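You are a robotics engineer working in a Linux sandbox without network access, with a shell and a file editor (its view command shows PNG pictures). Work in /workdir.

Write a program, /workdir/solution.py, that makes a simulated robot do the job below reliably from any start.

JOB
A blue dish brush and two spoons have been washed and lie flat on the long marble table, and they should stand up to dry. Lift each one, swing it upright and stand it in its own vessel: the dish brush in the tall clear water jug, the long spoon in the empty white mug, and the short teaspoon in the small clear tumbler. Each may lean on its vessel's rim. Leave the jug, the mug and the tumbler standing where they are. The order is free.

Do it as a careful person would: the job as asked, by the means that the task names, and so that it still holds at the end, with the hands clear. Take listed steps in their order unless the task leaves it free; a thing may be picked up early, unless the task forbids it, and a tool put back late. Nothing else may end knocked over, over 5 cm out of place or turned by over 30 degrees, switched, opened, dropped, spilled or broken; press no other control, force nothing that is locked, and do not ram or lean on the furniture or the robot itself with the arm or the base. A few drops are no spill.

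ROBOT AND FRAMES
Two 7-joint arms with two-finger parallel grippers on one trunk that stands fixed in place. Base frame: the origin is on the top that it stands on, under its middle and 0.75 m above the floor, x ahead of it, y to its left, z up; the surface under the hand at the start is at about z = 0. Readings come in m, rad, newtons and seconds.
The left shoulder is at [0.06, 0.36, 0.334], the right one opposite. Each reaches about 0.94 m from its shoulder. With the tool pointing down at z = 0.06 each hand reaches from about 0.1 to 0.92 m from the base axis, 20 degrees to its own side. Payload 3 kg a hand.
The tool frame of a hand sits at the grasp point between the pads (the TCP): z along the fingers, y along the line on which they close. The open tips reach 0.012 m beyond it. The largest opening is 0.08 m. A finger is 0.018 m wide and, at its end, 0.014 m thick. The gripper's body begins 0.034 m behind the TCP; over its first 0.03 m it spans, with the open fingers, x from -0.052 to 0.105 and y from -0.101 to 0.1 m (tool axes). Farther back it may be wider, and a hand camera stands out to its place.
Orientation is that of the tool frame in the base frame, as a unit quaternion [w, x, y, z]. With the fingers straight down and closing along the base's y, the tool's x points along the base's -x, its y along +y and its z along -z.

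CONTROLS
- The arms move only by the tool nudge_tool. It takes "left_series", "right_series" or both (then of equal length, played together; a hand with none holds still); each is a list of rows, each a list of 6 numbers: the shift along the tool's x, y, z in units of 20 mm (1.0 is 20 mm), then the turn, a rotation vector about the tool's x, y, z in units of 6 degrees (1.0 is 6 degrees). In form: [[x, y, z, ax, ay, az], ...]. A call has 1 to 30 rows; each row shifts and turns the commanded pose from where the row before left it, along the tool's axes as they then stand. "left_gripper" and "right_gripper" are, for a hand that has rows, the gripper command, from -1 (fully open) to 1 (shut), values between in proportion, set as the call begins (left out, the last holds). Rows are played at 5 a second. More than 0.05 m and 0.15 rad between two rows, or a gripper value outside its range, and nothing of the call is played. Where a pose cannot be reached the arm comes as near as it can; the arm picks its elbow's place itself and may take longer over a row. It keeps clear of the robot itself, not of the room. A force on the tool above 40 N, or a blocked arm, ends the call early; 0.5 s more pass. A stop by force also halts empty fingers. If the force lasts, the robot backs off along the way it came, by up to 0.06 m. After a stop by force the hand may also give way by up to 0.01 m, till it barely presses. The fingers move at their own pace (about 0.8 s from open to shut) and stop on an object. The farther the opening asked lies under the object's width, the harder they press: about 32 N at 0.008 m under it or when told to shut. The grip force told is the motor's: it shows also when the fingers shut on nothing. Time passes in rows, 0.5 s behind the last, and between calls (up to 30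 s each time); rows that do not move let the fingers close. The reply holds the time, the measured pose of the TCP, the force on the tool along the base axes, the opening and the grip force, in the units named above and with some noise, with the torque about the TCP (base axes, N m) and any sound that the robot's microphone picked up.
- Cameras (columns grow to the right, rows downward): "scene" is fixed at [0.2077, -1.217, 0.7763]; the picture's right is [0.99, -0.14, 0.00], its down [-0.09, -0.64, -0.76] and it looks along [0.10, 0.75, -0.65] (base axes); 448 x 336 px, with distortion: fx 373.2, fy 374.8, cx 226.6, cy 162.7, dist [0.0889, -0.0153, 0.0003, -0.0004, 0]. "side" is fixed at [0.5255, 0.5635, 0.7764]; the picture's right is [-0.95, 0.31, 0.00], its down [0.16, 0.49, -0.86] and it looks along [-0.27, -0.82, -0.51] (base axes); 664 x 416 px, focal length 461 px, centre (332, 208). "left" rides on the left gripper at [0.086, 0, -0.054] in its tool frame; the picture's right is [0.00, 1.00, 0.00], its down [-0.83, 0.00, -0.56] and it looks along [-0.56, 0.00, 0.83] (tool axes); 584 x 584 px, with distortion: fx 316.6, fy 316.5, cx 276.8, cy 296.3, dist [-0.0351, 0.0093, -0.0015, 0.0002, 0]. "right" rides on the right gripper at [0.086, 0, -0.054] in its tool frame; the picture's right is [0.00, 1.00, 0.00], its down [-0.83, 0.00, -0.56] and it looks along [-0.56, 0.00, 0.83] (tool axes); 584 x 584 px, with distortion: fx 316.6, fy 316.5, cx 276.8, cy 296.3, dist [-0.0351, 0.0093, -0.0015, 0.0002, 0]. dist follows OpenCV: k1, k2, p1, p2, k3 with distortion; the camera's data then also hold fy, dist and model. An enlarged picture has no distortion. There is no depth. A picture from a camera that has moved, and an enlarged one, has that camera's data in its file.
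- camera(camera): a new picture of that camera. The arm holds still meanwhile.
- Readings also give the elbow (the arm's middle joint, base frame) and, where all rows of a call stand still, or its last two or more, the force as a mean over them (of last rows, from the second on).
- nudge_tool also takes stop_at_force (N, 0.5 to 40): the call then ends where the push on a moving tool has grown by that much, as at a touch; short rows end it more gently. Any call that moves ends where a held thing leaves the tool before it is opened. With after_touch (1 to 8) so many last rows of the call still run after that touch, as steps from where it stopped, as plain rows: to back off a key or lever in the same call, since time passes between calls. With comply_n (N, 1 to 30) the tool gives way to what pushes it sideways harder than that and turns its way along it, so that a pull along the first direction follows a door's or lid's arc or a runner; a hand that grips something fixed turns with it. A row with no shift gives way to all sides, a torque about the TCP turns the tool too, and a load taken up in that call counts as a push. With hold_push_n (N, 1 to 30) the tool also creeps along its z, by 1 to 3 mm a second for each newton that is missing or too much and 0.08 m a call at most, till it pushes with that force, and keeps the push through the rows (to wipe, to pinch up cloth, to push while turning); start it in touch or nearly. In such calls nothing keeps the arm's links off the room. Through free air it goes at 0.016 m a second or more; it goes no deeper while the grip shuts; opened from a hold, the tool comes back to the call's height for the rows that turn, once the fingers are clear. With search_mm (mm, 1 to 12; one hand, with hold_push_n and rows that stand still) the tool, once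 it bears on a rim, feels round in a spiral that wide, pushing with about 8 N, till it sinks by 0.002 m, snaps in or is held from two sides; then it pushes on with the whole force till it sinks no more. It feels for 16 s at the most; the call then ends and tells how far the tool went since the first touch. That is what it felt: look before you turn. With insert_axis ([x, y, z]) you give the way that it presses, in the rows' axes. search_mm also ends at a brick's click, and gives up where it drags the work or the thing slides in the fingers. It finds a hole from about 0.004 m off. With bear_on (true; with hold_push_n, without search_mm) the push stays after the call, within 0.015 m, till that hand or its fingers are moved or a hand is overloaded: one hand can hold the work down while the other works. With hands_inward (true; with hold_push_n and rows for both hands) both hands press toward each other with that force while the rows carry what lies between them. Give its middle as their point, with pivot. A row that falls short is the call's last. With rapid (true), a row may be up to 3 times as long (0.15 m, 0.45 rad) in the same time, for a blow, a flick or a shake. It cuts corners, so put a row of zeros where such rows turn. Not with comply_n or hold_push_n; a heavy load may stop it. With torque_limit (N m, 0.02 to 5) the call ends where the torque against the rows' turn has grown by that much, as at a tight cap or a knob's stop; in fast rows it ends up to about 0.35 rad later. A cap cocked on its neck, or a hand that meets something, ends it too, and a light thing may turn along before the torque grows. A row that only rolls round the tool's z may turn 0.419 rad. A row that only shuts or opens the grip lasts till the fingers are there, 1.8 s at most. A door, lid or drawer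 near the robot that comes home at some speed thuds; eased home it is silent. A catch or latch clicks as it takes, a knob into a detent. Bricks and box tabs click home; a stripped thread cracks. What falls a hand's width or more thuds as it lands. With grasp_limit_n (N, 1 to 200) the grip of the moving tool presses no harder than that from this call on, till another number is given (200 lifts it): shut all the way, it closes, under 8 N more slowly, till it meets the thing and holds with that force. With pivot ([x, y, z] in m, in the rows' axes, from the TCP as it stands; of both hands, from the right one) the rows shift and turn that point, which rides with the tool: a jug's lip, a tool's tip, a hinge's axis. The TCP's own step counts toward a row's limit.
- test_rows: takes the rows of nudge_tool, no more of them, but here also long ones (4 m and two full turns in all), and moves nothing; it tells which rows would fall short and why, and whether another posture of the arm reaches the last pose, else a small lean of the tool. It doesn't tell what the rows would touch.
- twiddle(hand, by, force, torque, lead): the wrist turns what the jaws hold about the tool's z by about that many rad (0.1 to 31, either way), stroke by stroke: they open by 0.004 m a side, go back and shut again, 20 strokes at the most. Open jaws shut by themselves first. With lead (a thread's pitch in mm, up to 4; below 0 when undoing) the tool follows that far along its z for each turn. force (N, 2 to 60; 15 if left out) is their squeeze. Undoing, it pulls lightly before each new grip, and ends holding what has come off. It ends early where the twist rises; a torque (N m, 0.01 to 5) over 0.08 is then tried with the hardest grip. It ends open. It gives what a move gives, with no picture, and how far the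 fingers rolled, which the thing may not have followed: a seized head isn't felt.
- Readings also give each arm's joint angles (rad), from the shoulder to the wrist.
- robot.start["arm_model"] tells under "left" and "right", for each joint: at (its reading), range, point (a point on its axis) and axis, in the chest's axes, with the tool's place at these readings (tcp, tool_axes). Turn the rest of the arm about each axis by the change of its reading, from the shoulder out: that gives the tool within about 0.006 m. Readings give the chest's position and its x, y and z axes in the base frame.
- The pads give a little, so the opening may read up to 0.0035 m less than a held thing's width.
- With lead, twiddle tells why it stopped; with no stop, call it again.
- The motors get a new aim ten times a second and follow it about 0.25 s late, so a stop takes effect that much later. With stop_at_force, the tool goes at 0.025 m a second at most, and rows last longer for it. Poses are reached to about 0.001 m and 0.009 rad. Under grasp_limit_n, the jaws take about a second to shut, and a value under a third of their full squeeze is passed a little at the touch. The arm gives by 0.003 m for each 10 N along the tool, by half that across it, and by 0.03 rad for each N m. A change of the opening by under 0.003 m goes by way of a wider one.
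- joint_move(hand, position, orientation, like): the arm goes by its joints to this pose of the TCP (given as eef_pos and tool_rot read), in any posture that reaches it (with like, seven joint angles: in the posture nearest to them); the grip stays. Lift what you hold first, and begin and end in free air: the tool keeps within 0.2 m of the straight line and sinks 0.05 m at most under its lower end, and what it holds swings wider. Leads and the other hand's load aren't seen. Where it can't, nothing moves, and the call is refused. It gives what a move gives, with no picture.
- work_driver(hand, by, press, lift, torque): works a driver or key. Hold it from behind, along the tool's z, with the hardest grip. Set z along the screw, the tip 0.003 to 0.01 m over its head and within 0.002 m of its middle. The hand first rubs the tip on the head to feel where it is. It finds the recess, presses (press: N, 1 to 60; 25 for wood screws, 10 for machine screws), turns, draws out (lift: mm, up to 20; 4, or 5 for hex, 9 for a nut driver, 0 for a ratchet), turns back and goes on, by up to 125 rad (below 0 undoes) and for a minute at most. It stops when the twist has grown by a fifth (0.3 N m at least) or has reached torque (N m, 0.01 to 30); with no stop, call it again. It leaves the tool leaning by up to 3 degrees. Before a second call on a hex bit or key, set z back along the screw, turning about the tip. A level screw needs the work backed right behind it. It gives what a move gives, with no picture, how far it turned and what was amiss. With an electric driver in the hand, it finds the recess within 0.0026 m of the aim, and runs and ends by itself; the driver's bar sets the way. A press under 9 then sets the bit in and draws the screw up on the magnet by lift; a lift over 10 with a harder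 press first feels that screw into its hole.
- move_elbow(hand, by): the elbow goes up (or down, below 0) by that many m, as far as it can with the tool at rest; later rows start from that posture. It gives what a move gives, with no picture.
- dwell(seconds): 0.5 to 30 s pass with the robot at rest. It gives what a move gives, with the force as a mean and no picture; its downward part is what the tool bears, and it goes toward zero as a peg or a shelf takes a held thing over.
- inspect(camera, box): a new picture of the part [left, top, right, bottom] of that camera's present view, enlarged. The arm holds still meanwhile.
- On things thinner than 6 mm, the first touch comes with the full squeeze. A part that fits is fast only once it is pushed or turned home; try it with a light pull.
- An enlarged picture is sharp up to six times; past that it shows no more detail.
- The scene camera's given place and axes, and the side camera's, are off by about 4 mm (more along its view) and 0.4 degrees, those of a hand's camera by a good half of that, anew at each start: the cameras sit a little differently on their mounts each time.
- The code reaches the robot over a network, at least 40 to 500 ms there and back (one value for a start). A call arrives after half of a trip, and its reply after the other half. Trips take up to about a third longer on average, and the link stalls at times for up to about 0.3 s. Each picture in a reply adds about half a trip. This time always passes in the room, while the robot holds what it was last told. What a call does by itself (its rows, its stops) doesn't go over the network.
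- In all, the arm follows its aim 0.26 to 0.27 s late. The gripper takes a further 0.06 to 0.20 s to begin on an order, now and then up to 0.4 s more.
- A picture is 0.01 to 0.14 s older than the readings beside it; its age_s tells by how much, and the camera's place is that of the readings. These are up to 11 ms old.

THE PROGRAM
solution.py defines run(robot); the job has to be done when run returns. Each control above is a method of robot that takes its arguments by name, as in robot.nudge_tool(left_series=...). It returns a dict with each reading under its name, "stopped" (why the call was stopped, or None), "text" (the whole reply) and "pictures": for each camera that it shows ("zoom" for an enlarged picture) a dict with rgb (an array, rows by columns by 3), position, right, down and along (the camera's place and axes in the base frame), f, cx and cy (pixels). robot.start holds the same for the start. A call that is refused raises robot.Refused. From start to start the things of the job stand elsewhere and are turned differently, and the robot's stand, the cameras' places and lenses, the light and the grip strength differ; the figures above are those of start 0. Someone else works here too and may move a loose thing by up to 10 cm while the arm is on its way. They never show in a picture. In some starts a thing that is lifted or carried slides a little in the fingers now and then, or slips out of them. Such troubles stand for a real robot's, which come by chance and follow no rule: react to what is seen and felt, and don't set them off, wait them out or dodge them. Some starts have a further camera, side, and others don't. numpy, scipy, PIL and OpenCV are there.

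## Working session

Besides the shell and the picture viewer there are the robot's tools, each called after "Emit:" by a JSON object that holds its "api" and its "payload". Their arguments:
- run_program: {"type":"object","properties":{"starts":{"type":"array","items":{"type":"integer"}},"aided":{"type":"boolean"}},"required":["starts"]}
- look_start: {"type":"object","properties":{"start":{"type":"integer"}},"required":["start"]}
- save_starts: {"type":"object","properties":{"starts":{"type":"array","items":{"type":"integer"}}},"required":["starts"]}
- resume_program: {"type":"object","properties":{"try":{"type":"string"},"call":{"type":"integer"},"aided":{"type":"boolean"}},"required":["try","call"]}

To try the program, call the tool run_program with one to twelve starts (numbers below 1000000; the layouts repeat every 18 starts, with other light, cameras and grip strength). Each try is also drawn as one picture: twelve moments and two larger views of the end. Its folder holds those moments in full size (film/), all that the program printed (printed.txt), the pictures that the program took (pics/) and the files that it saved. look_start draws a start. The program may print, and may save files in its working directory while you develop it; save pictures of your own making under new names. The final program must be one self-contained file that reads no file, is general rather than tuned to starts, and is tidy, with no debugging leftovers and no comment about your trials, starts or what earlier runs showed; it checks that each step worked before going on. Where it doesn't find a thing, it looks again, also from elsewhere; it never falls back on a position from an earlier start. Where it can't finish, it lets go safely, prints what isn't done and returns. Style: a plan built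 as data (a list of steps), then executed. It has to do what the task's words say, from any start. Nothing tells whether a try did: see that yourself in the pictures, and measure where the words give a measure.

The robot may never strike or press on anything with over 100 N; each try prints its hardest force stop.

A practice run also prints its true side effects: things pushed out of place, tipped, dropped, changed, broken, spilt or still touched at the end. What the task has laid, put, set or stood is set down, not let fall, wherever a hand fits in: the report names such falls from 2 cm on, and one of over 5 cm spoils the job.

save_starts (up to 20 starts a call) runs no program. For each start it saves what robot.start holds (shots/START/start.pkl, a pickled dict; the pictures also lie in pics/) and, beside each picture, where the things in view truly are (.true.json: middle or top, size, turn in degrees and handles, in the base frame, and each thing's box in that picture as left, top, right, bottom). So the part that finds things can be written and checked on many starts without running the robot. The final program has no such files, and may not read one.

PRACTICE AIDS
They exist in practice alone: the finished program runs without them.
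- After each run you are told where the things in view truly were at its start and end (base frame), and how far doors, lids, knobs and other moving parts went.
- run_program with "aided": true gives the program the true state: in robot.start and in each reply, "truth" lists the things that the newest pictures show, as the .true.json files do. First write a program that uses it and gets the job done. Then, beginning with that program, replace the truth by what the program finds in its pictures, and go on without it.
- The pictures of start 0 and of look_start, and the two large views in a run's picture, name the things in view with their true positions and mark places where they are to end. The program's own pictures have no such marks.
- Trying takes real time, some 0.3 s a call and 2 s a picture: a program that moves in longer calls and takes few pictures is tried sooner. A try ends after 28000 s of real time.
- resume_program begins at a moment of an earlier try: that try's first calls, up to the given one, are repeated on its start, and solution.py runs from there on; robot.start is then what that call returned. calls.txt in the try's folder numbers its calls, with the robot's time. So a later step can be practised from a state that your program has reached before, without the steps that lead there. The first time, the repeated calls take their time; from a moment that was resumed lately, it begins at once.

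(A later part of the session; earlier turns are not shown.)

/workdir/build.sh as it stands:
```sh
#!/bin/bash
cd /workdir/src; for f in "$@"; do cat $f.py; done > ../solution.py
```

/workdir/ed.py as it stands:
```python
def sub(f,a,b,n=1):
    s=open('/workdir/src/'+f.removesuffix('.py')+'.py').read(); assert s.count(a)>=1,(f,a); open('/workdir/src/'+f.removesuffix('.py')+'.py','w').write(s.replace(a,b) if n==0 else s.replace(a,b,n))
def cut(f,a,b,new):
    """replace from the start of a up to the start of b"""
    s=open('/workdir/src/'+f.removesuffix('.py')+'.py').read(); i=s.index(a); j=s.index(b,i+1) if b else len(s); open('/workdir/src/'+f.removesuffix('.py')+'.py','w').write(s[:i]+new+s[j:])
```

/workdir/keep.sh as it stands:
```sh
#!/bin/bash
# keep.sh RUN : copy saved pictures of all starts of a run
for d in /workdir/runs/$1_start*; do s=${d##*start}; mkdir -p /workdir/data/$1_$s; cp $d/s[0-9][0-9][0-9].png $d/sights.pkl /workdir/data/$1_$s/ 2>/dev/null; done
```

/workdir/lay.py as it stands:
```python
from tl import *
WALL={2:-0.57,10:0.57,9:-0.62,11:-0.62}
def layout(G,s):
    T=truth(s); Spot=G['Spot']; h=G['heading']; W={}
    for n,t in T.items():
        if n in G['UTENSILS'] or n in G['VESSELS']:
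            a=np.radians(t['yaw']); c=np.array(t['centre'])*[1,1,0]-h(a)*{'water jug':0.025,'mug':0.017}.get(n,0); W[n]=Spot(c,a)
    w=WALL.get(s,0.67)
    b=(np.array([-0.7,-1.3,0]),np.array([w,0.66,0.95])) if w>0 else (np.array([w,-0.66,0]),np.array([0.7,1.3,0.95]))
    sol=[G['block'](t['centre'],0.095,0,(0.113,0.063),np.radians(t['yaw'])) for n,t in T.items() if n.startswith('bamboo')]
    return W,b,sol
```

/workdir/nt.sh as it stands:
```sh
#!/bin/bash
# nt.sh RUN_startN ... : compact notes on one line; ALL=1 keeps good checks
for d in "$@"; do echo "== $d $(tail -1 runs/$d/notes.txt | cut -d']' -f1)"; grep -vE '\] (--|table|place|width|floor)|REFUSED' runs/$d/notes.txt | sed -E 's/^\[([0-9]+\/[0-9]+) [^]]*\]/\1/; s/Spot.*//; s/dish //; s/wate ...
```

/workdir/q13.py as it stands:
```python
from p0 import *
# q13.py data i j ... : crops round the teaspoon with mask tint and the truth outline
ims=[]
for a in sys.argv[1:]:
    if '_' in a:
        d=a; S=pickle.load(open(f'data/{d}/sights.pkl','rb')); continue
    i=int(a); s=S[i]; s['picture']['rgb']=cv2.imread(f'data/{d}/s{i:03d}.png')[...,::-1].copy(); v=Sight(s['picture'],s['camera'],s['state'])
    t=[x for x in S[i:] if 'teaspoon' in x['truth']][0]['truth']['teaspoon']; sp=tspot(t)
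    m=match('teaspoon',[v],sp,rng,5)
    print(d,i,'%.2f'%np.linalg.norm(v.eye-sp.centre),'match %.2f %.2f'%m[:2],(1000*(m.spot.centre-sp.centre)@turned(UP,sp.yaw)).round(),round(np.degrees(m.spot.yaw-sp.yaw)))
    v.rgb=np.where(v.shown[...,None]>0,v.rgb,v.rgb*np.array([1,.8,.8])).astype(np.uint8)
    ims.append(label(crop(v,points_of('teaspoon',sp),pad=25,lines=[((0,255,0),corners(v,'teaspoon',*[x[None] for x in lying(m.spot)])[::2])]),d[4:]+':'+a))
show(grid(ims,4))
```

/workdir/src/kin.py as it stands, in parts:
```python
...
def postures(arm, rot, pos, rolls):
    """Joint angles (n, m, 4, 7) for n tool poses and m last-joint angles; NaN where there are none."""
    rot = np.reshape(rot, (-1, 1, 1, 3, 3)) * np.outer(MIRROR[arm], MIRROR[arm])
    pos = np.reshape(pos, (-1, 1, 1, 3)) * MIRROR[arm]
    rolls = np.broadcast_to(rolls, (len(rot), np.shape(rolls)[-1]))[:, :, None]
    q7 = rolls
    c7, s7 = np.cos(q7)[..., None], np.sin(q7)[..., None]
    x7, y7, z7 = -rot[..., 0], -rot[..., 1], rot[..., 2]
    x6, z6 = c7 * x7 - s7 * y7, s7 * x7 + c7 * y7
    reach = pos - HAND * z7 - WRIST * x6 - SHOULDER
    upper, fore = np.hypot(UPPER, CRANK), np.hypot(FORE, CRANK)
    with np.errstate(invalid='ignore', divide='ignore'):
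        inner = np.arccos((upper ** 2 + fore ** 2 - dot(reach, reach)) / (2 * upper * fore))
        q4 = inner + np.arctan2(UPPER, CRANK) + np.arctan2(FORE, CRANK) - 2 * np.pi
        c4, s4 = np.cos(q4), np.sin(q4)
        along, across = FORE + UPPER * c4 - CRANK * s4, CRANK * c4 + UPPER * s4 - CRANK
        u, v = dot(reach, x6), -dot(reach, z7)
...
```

```bash
cd /workdir; export OMP_NUM_THREADS=1; python3 - <<'E'
from ed import *
sub('kin','x6, z6 = c7 * x7 - s7 * y7, s7 * x7 + c7 * y7','x6 = c7 * x7 - s7 * y7')
E
./build.sh kin cam body rig things plan room sight shapes eyes dev job main
(timeout 570 python3 mock.py 1 2 7 9 6 0 > /tmp/m1.txt 2>&1 &) ; timeout 570 python3 mock.py 3 4 5 8 10 11 12 > /tmp/m2.txt 2>&1; sleep 3; cut -c1-420 /tmp/m1.txt /tmp/m2.txt
```

```text
1 +++++++++++++++++++++++++a7++++a done 3 {'j': 140, 'c': 52, 'n': 88} 71s drag left teaspoon 7.063 [ 0.17 -0.284 0.018] [-0.24 | shift left teaspoon (2.605, 0.008, 0.785, 1.0, 0.0)  | shift right spoon (0.37, 0.076, 0.175, 1.0, 0.0) ski | shift right brush (0.37, 0.099, -0.175, -1.0, 0.0) s [] 
2 +++++++++++++++++++a-a3-b3+c++++a-a3-b-c4-a3-b5+c+++++a done 3 {'j': 168, 'c': 53, 'n': 90} 105s drag left teaspoon 7.203 [-0.06 0.443 0.024] [ 0.458 | shift left teaspoon (2.2, 0.067, -0.0, -1.0, 0.419)  | shift left spoon (2.73, 0.011, -0.175, 1.0, 0.209) s | shift left brush (0.37, 0.099, 0.175, -1.0, 0.0) HIG ['SETBACK there is no clear way for the left arm'] 
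7 +++++++++++++++++++++++++++a done 3 {'j': 114, 'c': 46, 'n': 70} 73s drag left spoon 2.288 [-0.019 -0.179 0.046] [-0.523  | shift right brush (0.45, 0.119, 0.175, 1.0, 0.0) ski [] 
9 ++++++++++++++++++++++++++++a done 3 {'j': 126, 'c': 55, 'n': 99} 84s drag left teaspoon 3.639 [0.004 0.515 0.036] [ 0.631 | shift left spoon (1.345, 0.057, 0.576, 1.0, 0.0) ski | shift left teaspoon (2.45, 0.067, 0.175, 1.0, 0.419) | shift left teaspoon (0.62, 0.056, 0.349, 1.0, 0.0) s | shift left brush (0.37, 0.099, 0.175, 1.0, 0.0) skim ['SETBACK the teaspoon is better left till there is more room'] 
6 ++++++++++++++++a-a-b+c++++a-a7+b++++a done 3 {'j': 137, 'c': 49, 'n': 81} 78s shift right teaspoon (2.17, 0.028, 0.873, 1.0, 0.0)  | shift left spoon (0.2, 0.091, -0.0, -1.0, 0.0) skim  | shift right brush (0.45, 0.119, 0.175, -1.0, 0.0) sk [] 
0 +++++++++++++++++++++++a-a4+b++++a done 3 {'j': 137, 'c': 49, 'n': 82} 73s shift left teaspoon (0.12, 0.056, 0.0, 1.0, 0.0) ski | shift left spoon (0.12, 0.076, -0.0, -1.0, 0.0) skim | shift right brush (0.77, 0.139, -0.175, 1.0, 0.0) sk [] 
3 ++++++++++++++++a4++++++a-a+b-a+b+++a done 3 {'j': 126, 'c': 46, 'n': 73} 74s shift right teaspoon (0.45, 0.067, 0.175, 1.0, 0.0)  | shift left brush (0.2, 0.119, 0.0, 1.0, 0.0) HIGH  ['SETBACK the teaspoon is better left till there is more room'] 
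4 ++++++++++++++++++++++++++a done 3 {'j': 112, 'c': 46, 'n': 72} 49s shift right spoon (0.52, 0.106, 0.0, 1.0, 0.0) skim  | shift left brush (0.12, 0.099, 0.0, 1.0, 0.0) skim  [] 
5 +++++++++++++++++++++a-a3-b3+c+++a3+a done 3 {'j': 116, 'c': 49, 'n': 81} 74s shift right teaspoon (0.945, 0.056, -0.576, -1.0, 0. | shift right spoon (0.12, 0.076, 0.0, 1.0, 0.0) skim  | shift left brush (0.62, 0.099, 0.349, -1.0, 0.0) ski [] 
8 ++++++++++++++++++++a-a11+b++++a done 3 {'j': 108, 'c': 46, 'n': 72} 73s shift left teaspoon (1.02, 0.042, 0.349, 1.0, 0.0) s | shift right brush (0.37, 0.099, -0.175, -1.0, 0.0) s [] 
10 ++++++++++++++a3+++++a-a3+b++a-a5-b6+c++a-a4+b5+a done 3 {'j': 163, 'c': 52, 'n': 92} 155s shift right brush (2.45, 0.032, 0.873, 1.0, 0.0) ski | shift left teaspoon (0.45, 0.067, -0.175, 1.0, 0.0)  | shift left teaspoon (1.37, 0.056, 0.873, 1.0, 0.0) s | shift left spoon (2.73, 0.011, -0.175, 1.0, -0.209)  ['SETBACK the spoon is better left till there is more room', 'SETBACK the teaspoon is better left till there
11 ++++++++++++++++++a-a5+b++++a done 3 {'j': 95, 'c': 46, 'n': 72} 51s shift left spoon (1.45, 0.091, 0.175, 1.0, 0.209) sk | shift left brush (0.62, 0.099, 0.349, 1.0, 0.0) skim [] 
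12 +++++++++++++++++++++++a-a5+b++++a done 3 {'j': 112, 'c': 49, 'n': 80} 61s drag left teaspoon 3.815 [-0.114 -0.212 0.049] [-0.6 | shift right spoon (1.73, 0.011, 0.175, 1.0, 0.0) ski | shift right brush (0.2, 0.119, -0.0, -1.0, 0.0) skim [] 
```

Emit:
{"api": "run_program", "payload": {"starts": [199,217,200,218,205,207,210,204], "aided": true}}

```text
start 199: the program ran to its end; ended at 886 s after 438 calls; force stops 0; side effects: none; picture: runs/033_start199/film.png
truly, at the start (base frame, m): dish brush middle [0.141, -0.559, 0.02], turned -116.0 degrees; water jug middle [0.588, -0.756, 0.105], turned -164.0 degrees; spoon middle [0.085, -0.131, 0.009], turned 163.0 degrees; mug middle [0.611, -0.503, 0.048], turned -41.0 degrees; teaspoon middle [0.054, -0.277, 0.007], turned -176.0 degrees; tumbler middle [0.431, -0.384, 0.046], turned 12.0 degrees; bamboo lid middle [0.585, -0.13, 0.085], turned -88.0 degrees; bamboo lid middle [0.41, -0.2, 0.085], turned -93.0 degrees; tissue middle [0.407, -0.2, 0.068]; tissue box middle [0.585, -0.13, 0.041], turned -88.0 degrees; tissue box middle [0.41, -0.2, 0.041], turned -93.0 degrees
truly, at the end (base frame, m): dish brush middle [0.59, -0.731, 0.126], turned -42.0 degrees; water jug middle [0.588, -0.756, 0.105], turned -164.0 degrees; spoon middle [0.57, -0.503, 0.097], turned 24.0 degrees; mug middle [0.611, -0.503, 0.048], turned -41.0 degrees; teaspoon middle [0.421, -0.392, 0.067], turned 42.0 degrees; tumbler middle [0.431, -0.384, 0.046], turned 12.0 degrees
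The teaspoon stands in the tumbler.
The spoon stands in the mug.
The dish brush stands in the water jug.

start 217: the program ran to its end; ended at 933 s after 472 calls; force stops 0; side effects: none; picture: runs/033_start217/film.png
truly, at the start (base frame, m): dish brush middle [0.141, -0.559, 0.02], turned -116.0 degrees; water jug middle [0.588, -0.756, 0.105], turned -164.0 degrees; spoon middle [0.085, -0.131, 0.009], turned 163.0 degrees; mug middle [0.611, -0.503, 0.048], turned -41.0 degrees; teaspoon middle [0.054, -0.277, 0.007], turned -176.0 degrees; tumbler middle [0.431, -0.384, 0.046], turned 12.0 degrees; bamboo lid middle [0.585, -0.13, 0.085], turned -88.0 degrees; bamboo lid middle [0.41, -0.2, 0.085], turned -93.0 degrees; tissue middle [0.407, -0.2, 0.068]
truly, at the end (base frame, m): dish brush middle [0.58, -0.744, 0.128], turned -16.0 degrees; water jug middle [0.588, -0.756, 0.105], turned -164.0 degrees; spoon middle [0.619, -0.475, 0.083], turned -137.0 degrees; mug middle [0.611, -0.503, 0.048], turned -40.0 degrees; teaspoon middle [0.444, -0.386, 0.067], turned 174.0 degrees; tumbler middle [0.431, -0.384, 0.046], turned 12.0 degrees
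The teaspoon stands in the tumbler.
The spoon stands in the mug.
The dish brush stands in the water jug.

start 200: the program ran to its end; ended at 908 s after 466 calls; force stops 0; side effects: none; picture: runs/033_start200/film.png
truly, at the start (base frame, m): dish brush middle [-0.19, 0.306, 0.02], turned 94.0 degrees; water jug middle [-0.296, 0.542, 0.105], turned 179.0 degrees; spoon middle [-0.021, 0.158, 0.009], turned 48.0 degrees; mug middle [-0.342, 0.391, 0.048], turned 8.0 degrees; teaspoon middle [-0.066, 0.366, 0.007], turned 129.0 degrees; tumbler middle [-0.467, 0.185, 0.046], turned -173.0 degrees
truly, at the end (base frame, m): dish brush middle [-0.299, 0.56, 0.128], turned -27.0 degrees; water jug middle [-0.296, 0.542, 0.105], turned 179.0 degrees; spoon middle [-0.364, 0.415, 0.083], turned -81.0 degrees; mug middle [-0.342, 0.391, 0.048], turned 8.0 degrees; teaspoon middle [-0.061, 0.367, 0.007], turned 137.0 degrees; tumbler middle [-0.467, 0.185, 0.046], turned -173.0 degrees
Not done: the teaspoon is not in the tumbler, as the left hand cannot follow its way.
The spoon stands in the mug.
The dish brush stands in the water jug.

start 218: the program ran to its end; ended at 1386 s after 606 calls; force stops 0; side effects: none; picture: runs/033_start218/film.png
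truly, at the start (base frame, m): dish brush middle [-0.19, 0.306, 0.02], turned 94.0 degrees; water jug middle [-0.296, 0.542, 0.105], turned 179.0 degrees; spoon middle [-0.021, 0.158, 0.009], turned 48.0 degrees; mug middle [-0.342, 0.391, 0.048], turned 8.0 degrees; teaspoon middle [-0.066, 0.366, 0.007], turned 129.0 degrees; tumbler middle [-0.467, 0.185, 0.046], turned -174.0 degrees
truly, at the end (base frame, m): dish brush middle [-0.287, 0.567, 0.126], turned -66.0 degrees; water jug middle [-0.296, 0.542, 0.105], turned 179.0 degrees; spoon middle [-0.334, 0.396, 0.083], turned -162.0 degrees; mug middle [-0.342, 0.391, 0.048], turned 8.0 degrees; teaspoon middle [-0.06, 0.364, 0.007], turned 137.0 degrees; tumbler middle [-0.467, 0.185, 0.046], turned -174.0 degrees
Not done: the teaspoon is not in the tumbler, as the left hand cannot follow its way.
The spoon stands in the mug.
The dish brush stands in the water jug.

start 205: the program ran to its end; ended at 612 s after 328 calls; force stops 0; side effects: none; picture: runs/033_start205/film.png
truly, at the start (base frame, m): dish brush middle [0.254, -0.601, 0.02], turned 39.0 degrees; water jug middle [0.606, -0.579, 0.105], turned 180.0 degrees; spoon middle [0.073, -0.224, 0.009], turned 144.0 degrees; mug middle [0.505, -0.31, 0.048], turned -51.0 degrees; teaspoon middle [0.164, -0.022, 0.007], turned -89.0 degrees; tumbler middle [0.594, -0.144, 0.046], turned 27.0 degrees; bamboo lid middle [0.41, 0.0, 0.085], turned -93.0 degrees; tissue middle [0.407, 0.0, 0.068]; bamboo lid middle [0.585, 0.07, 0.085], turned -88.0 degrees
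truly, at the end (base frame, m): dish brush middle [0.606, -0.594, 0.126], turned 24.0 degrees; water jug middle [0.606, -0.579, 0.105], turned 180.0 degrees; spoon middle [0.5, -0.27, 0.083], turned -97.0 degrees; mug middle [0.505, -0.31, 0.048], turned -51.0 degrees; teaspoon middle [0.606, -0.138, 0.067], turned -152.0 degrees; tumbler middle [0.594, -0.144, 0.046], turned 27.0 degrees
The teaspoon stands in the tumbler.
The spoon stands in the mug.
The dish brush stands in the water jug.

start 207: the program ran to its end; ended at 932 s after 421 calls; force stops 0; side effects: none; picture: runs/033_start207/film.png
truly, at the start (base frame, m): dish brush middle [-0.132, 0.705, 0.02], turned 21.0 degrees; water jug middle [-0.535, 0.703, 0.105], turned -15.0 degrees; spoon middle [-0.005, 0.185, 0.009], turned 33.0 degrees; mug middle [-0.586, 0.548, 0.048], turned 94.0 degrees; teaspoon middle [-0.044, 0.425, 0.007], turned 77.0 degrees; tumbler middle [-0.28, 0.503, 0.046], turned 178.0 degrees
truly, at the end (base frame, m): dish brush middle [-0.536, 0.729, 0.127], turned -135.0 degrees; water jug middle [-0.535, 0.703, 0.105], turned -15.0 degrees; spoon middle [-0.6, 0.552, 0.082], turned -56.0 degrees; mug middle [-0.586, 0.548, 0.048], turned 94.0 degrees; teaspoon middle [-0.044, 0.425, 0.007], turned 77.0 degrees; tumbler middle [-0.28, 0.503, 0.046], turned 178.0 degrees
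Not done: the teaspoon is not in the tumbler, as the teaspoon is not to be found.
The spoon stands in the mug.
The dish brush stands in the water jug.

start 210: the program ran to its end; ended at 841 s after 437 calls; force stops 0; side effects: none; picture: runs/033_start210/film.png
truly, at the start (base frame, m): dish brush middle [0.215, -0.64, 0.02], turned -62.0 degrees; water jug middle [0.467, -0.603, 0.105], turned 69.0 degrees; spoon middle [0.147, 0.0, 0.009], turned -77.0 degrees; mug middle [0.58, -0.242, 0.048], turned -176.0 degrees; teaspoon middle [-0.036, -0.236, 0.007], turned 165.0 degrees; tumbler middle [0.384, -0.369, 0.046], turned -54.0 degrees; bamboo lid middle [0.41, -0.1, 0.085], turned -93.0 degrees; bamboo lid middle [0.585, -0.03, 0.085], turned -88.0 degrees; tissue middle [0.407, -0.1, 0.068]; tissue box middle [0.41, -0.1, 0.041], turned -93.0 degrees; tissue box middle [0.585, -0.03, 0.041], turned -88.0 degrees
truly, at the end (base frame, m): dish brush middle [0.479, -0.611, 0.125], turned -147.0 degrees; water jug middle [0.467, -0.603, 0.105], turned 69.0 degrees; spoon middle [0.614, -0.22, 0.082], turned -127.0 degrees; mug middle [0.58, -0.242, 0.048], turned -176.0 degrees; tumbler middle [0.384, -0.369, 0.046], turned -54.0 degrees
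Not done: the teaspoon is not in the tumbler, as the teaspoon is not to be found.
The spoon stands in the mug.
The dish brush stands in the water jug.

start 204: the program ran to its end; ended at 572 s after 306 calls; force stops 0; side effects: none; picture: runs/033_start204/film.png
truly, at the start (base frame, m): dish brush middle [0.227, -0.58, 0.02], turned -11.0 degrees; water jug middle [0.55, -0.779, 0.105], turned -155.0 degrees; spoon middle [0.231, -0.183, 0.009], turned 142.0 degrees; mug middle [0.603, -0.595, 0.048], turned 48.0 degrees; teaspoon middle [-0.065, -0.462, 0.007], turned 81.0 degrees; tumbler middle [0.413, -0.441, 0.046], turned -122.0 degrees; bamboo lid middle [0.41, -0.2, 0.085], turned -93.0 degrees
truly, at the end (base frame, m): dish brush middle [0.555, -0.75, 0.125], turned -42.0 degrees; water jug middle [0.55, -0.779, 0.105], turned -155.0 degrees; spoon middle [0.615, -0.62, 0.083], turned 150.0 degrees; mug middle [0.603, -0.595, 0.048], turned 49.0 degrees; teaspoon middle [0.469, -0.383, 0.067], turned 57.0 degrees; tumbler middle [0.476, -0.372, 0.046], turned -121.0 degrees
The teaspoon stands in the tumbler.
The spoon stands in the mug.
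The dish brush stands in the water jug.
```

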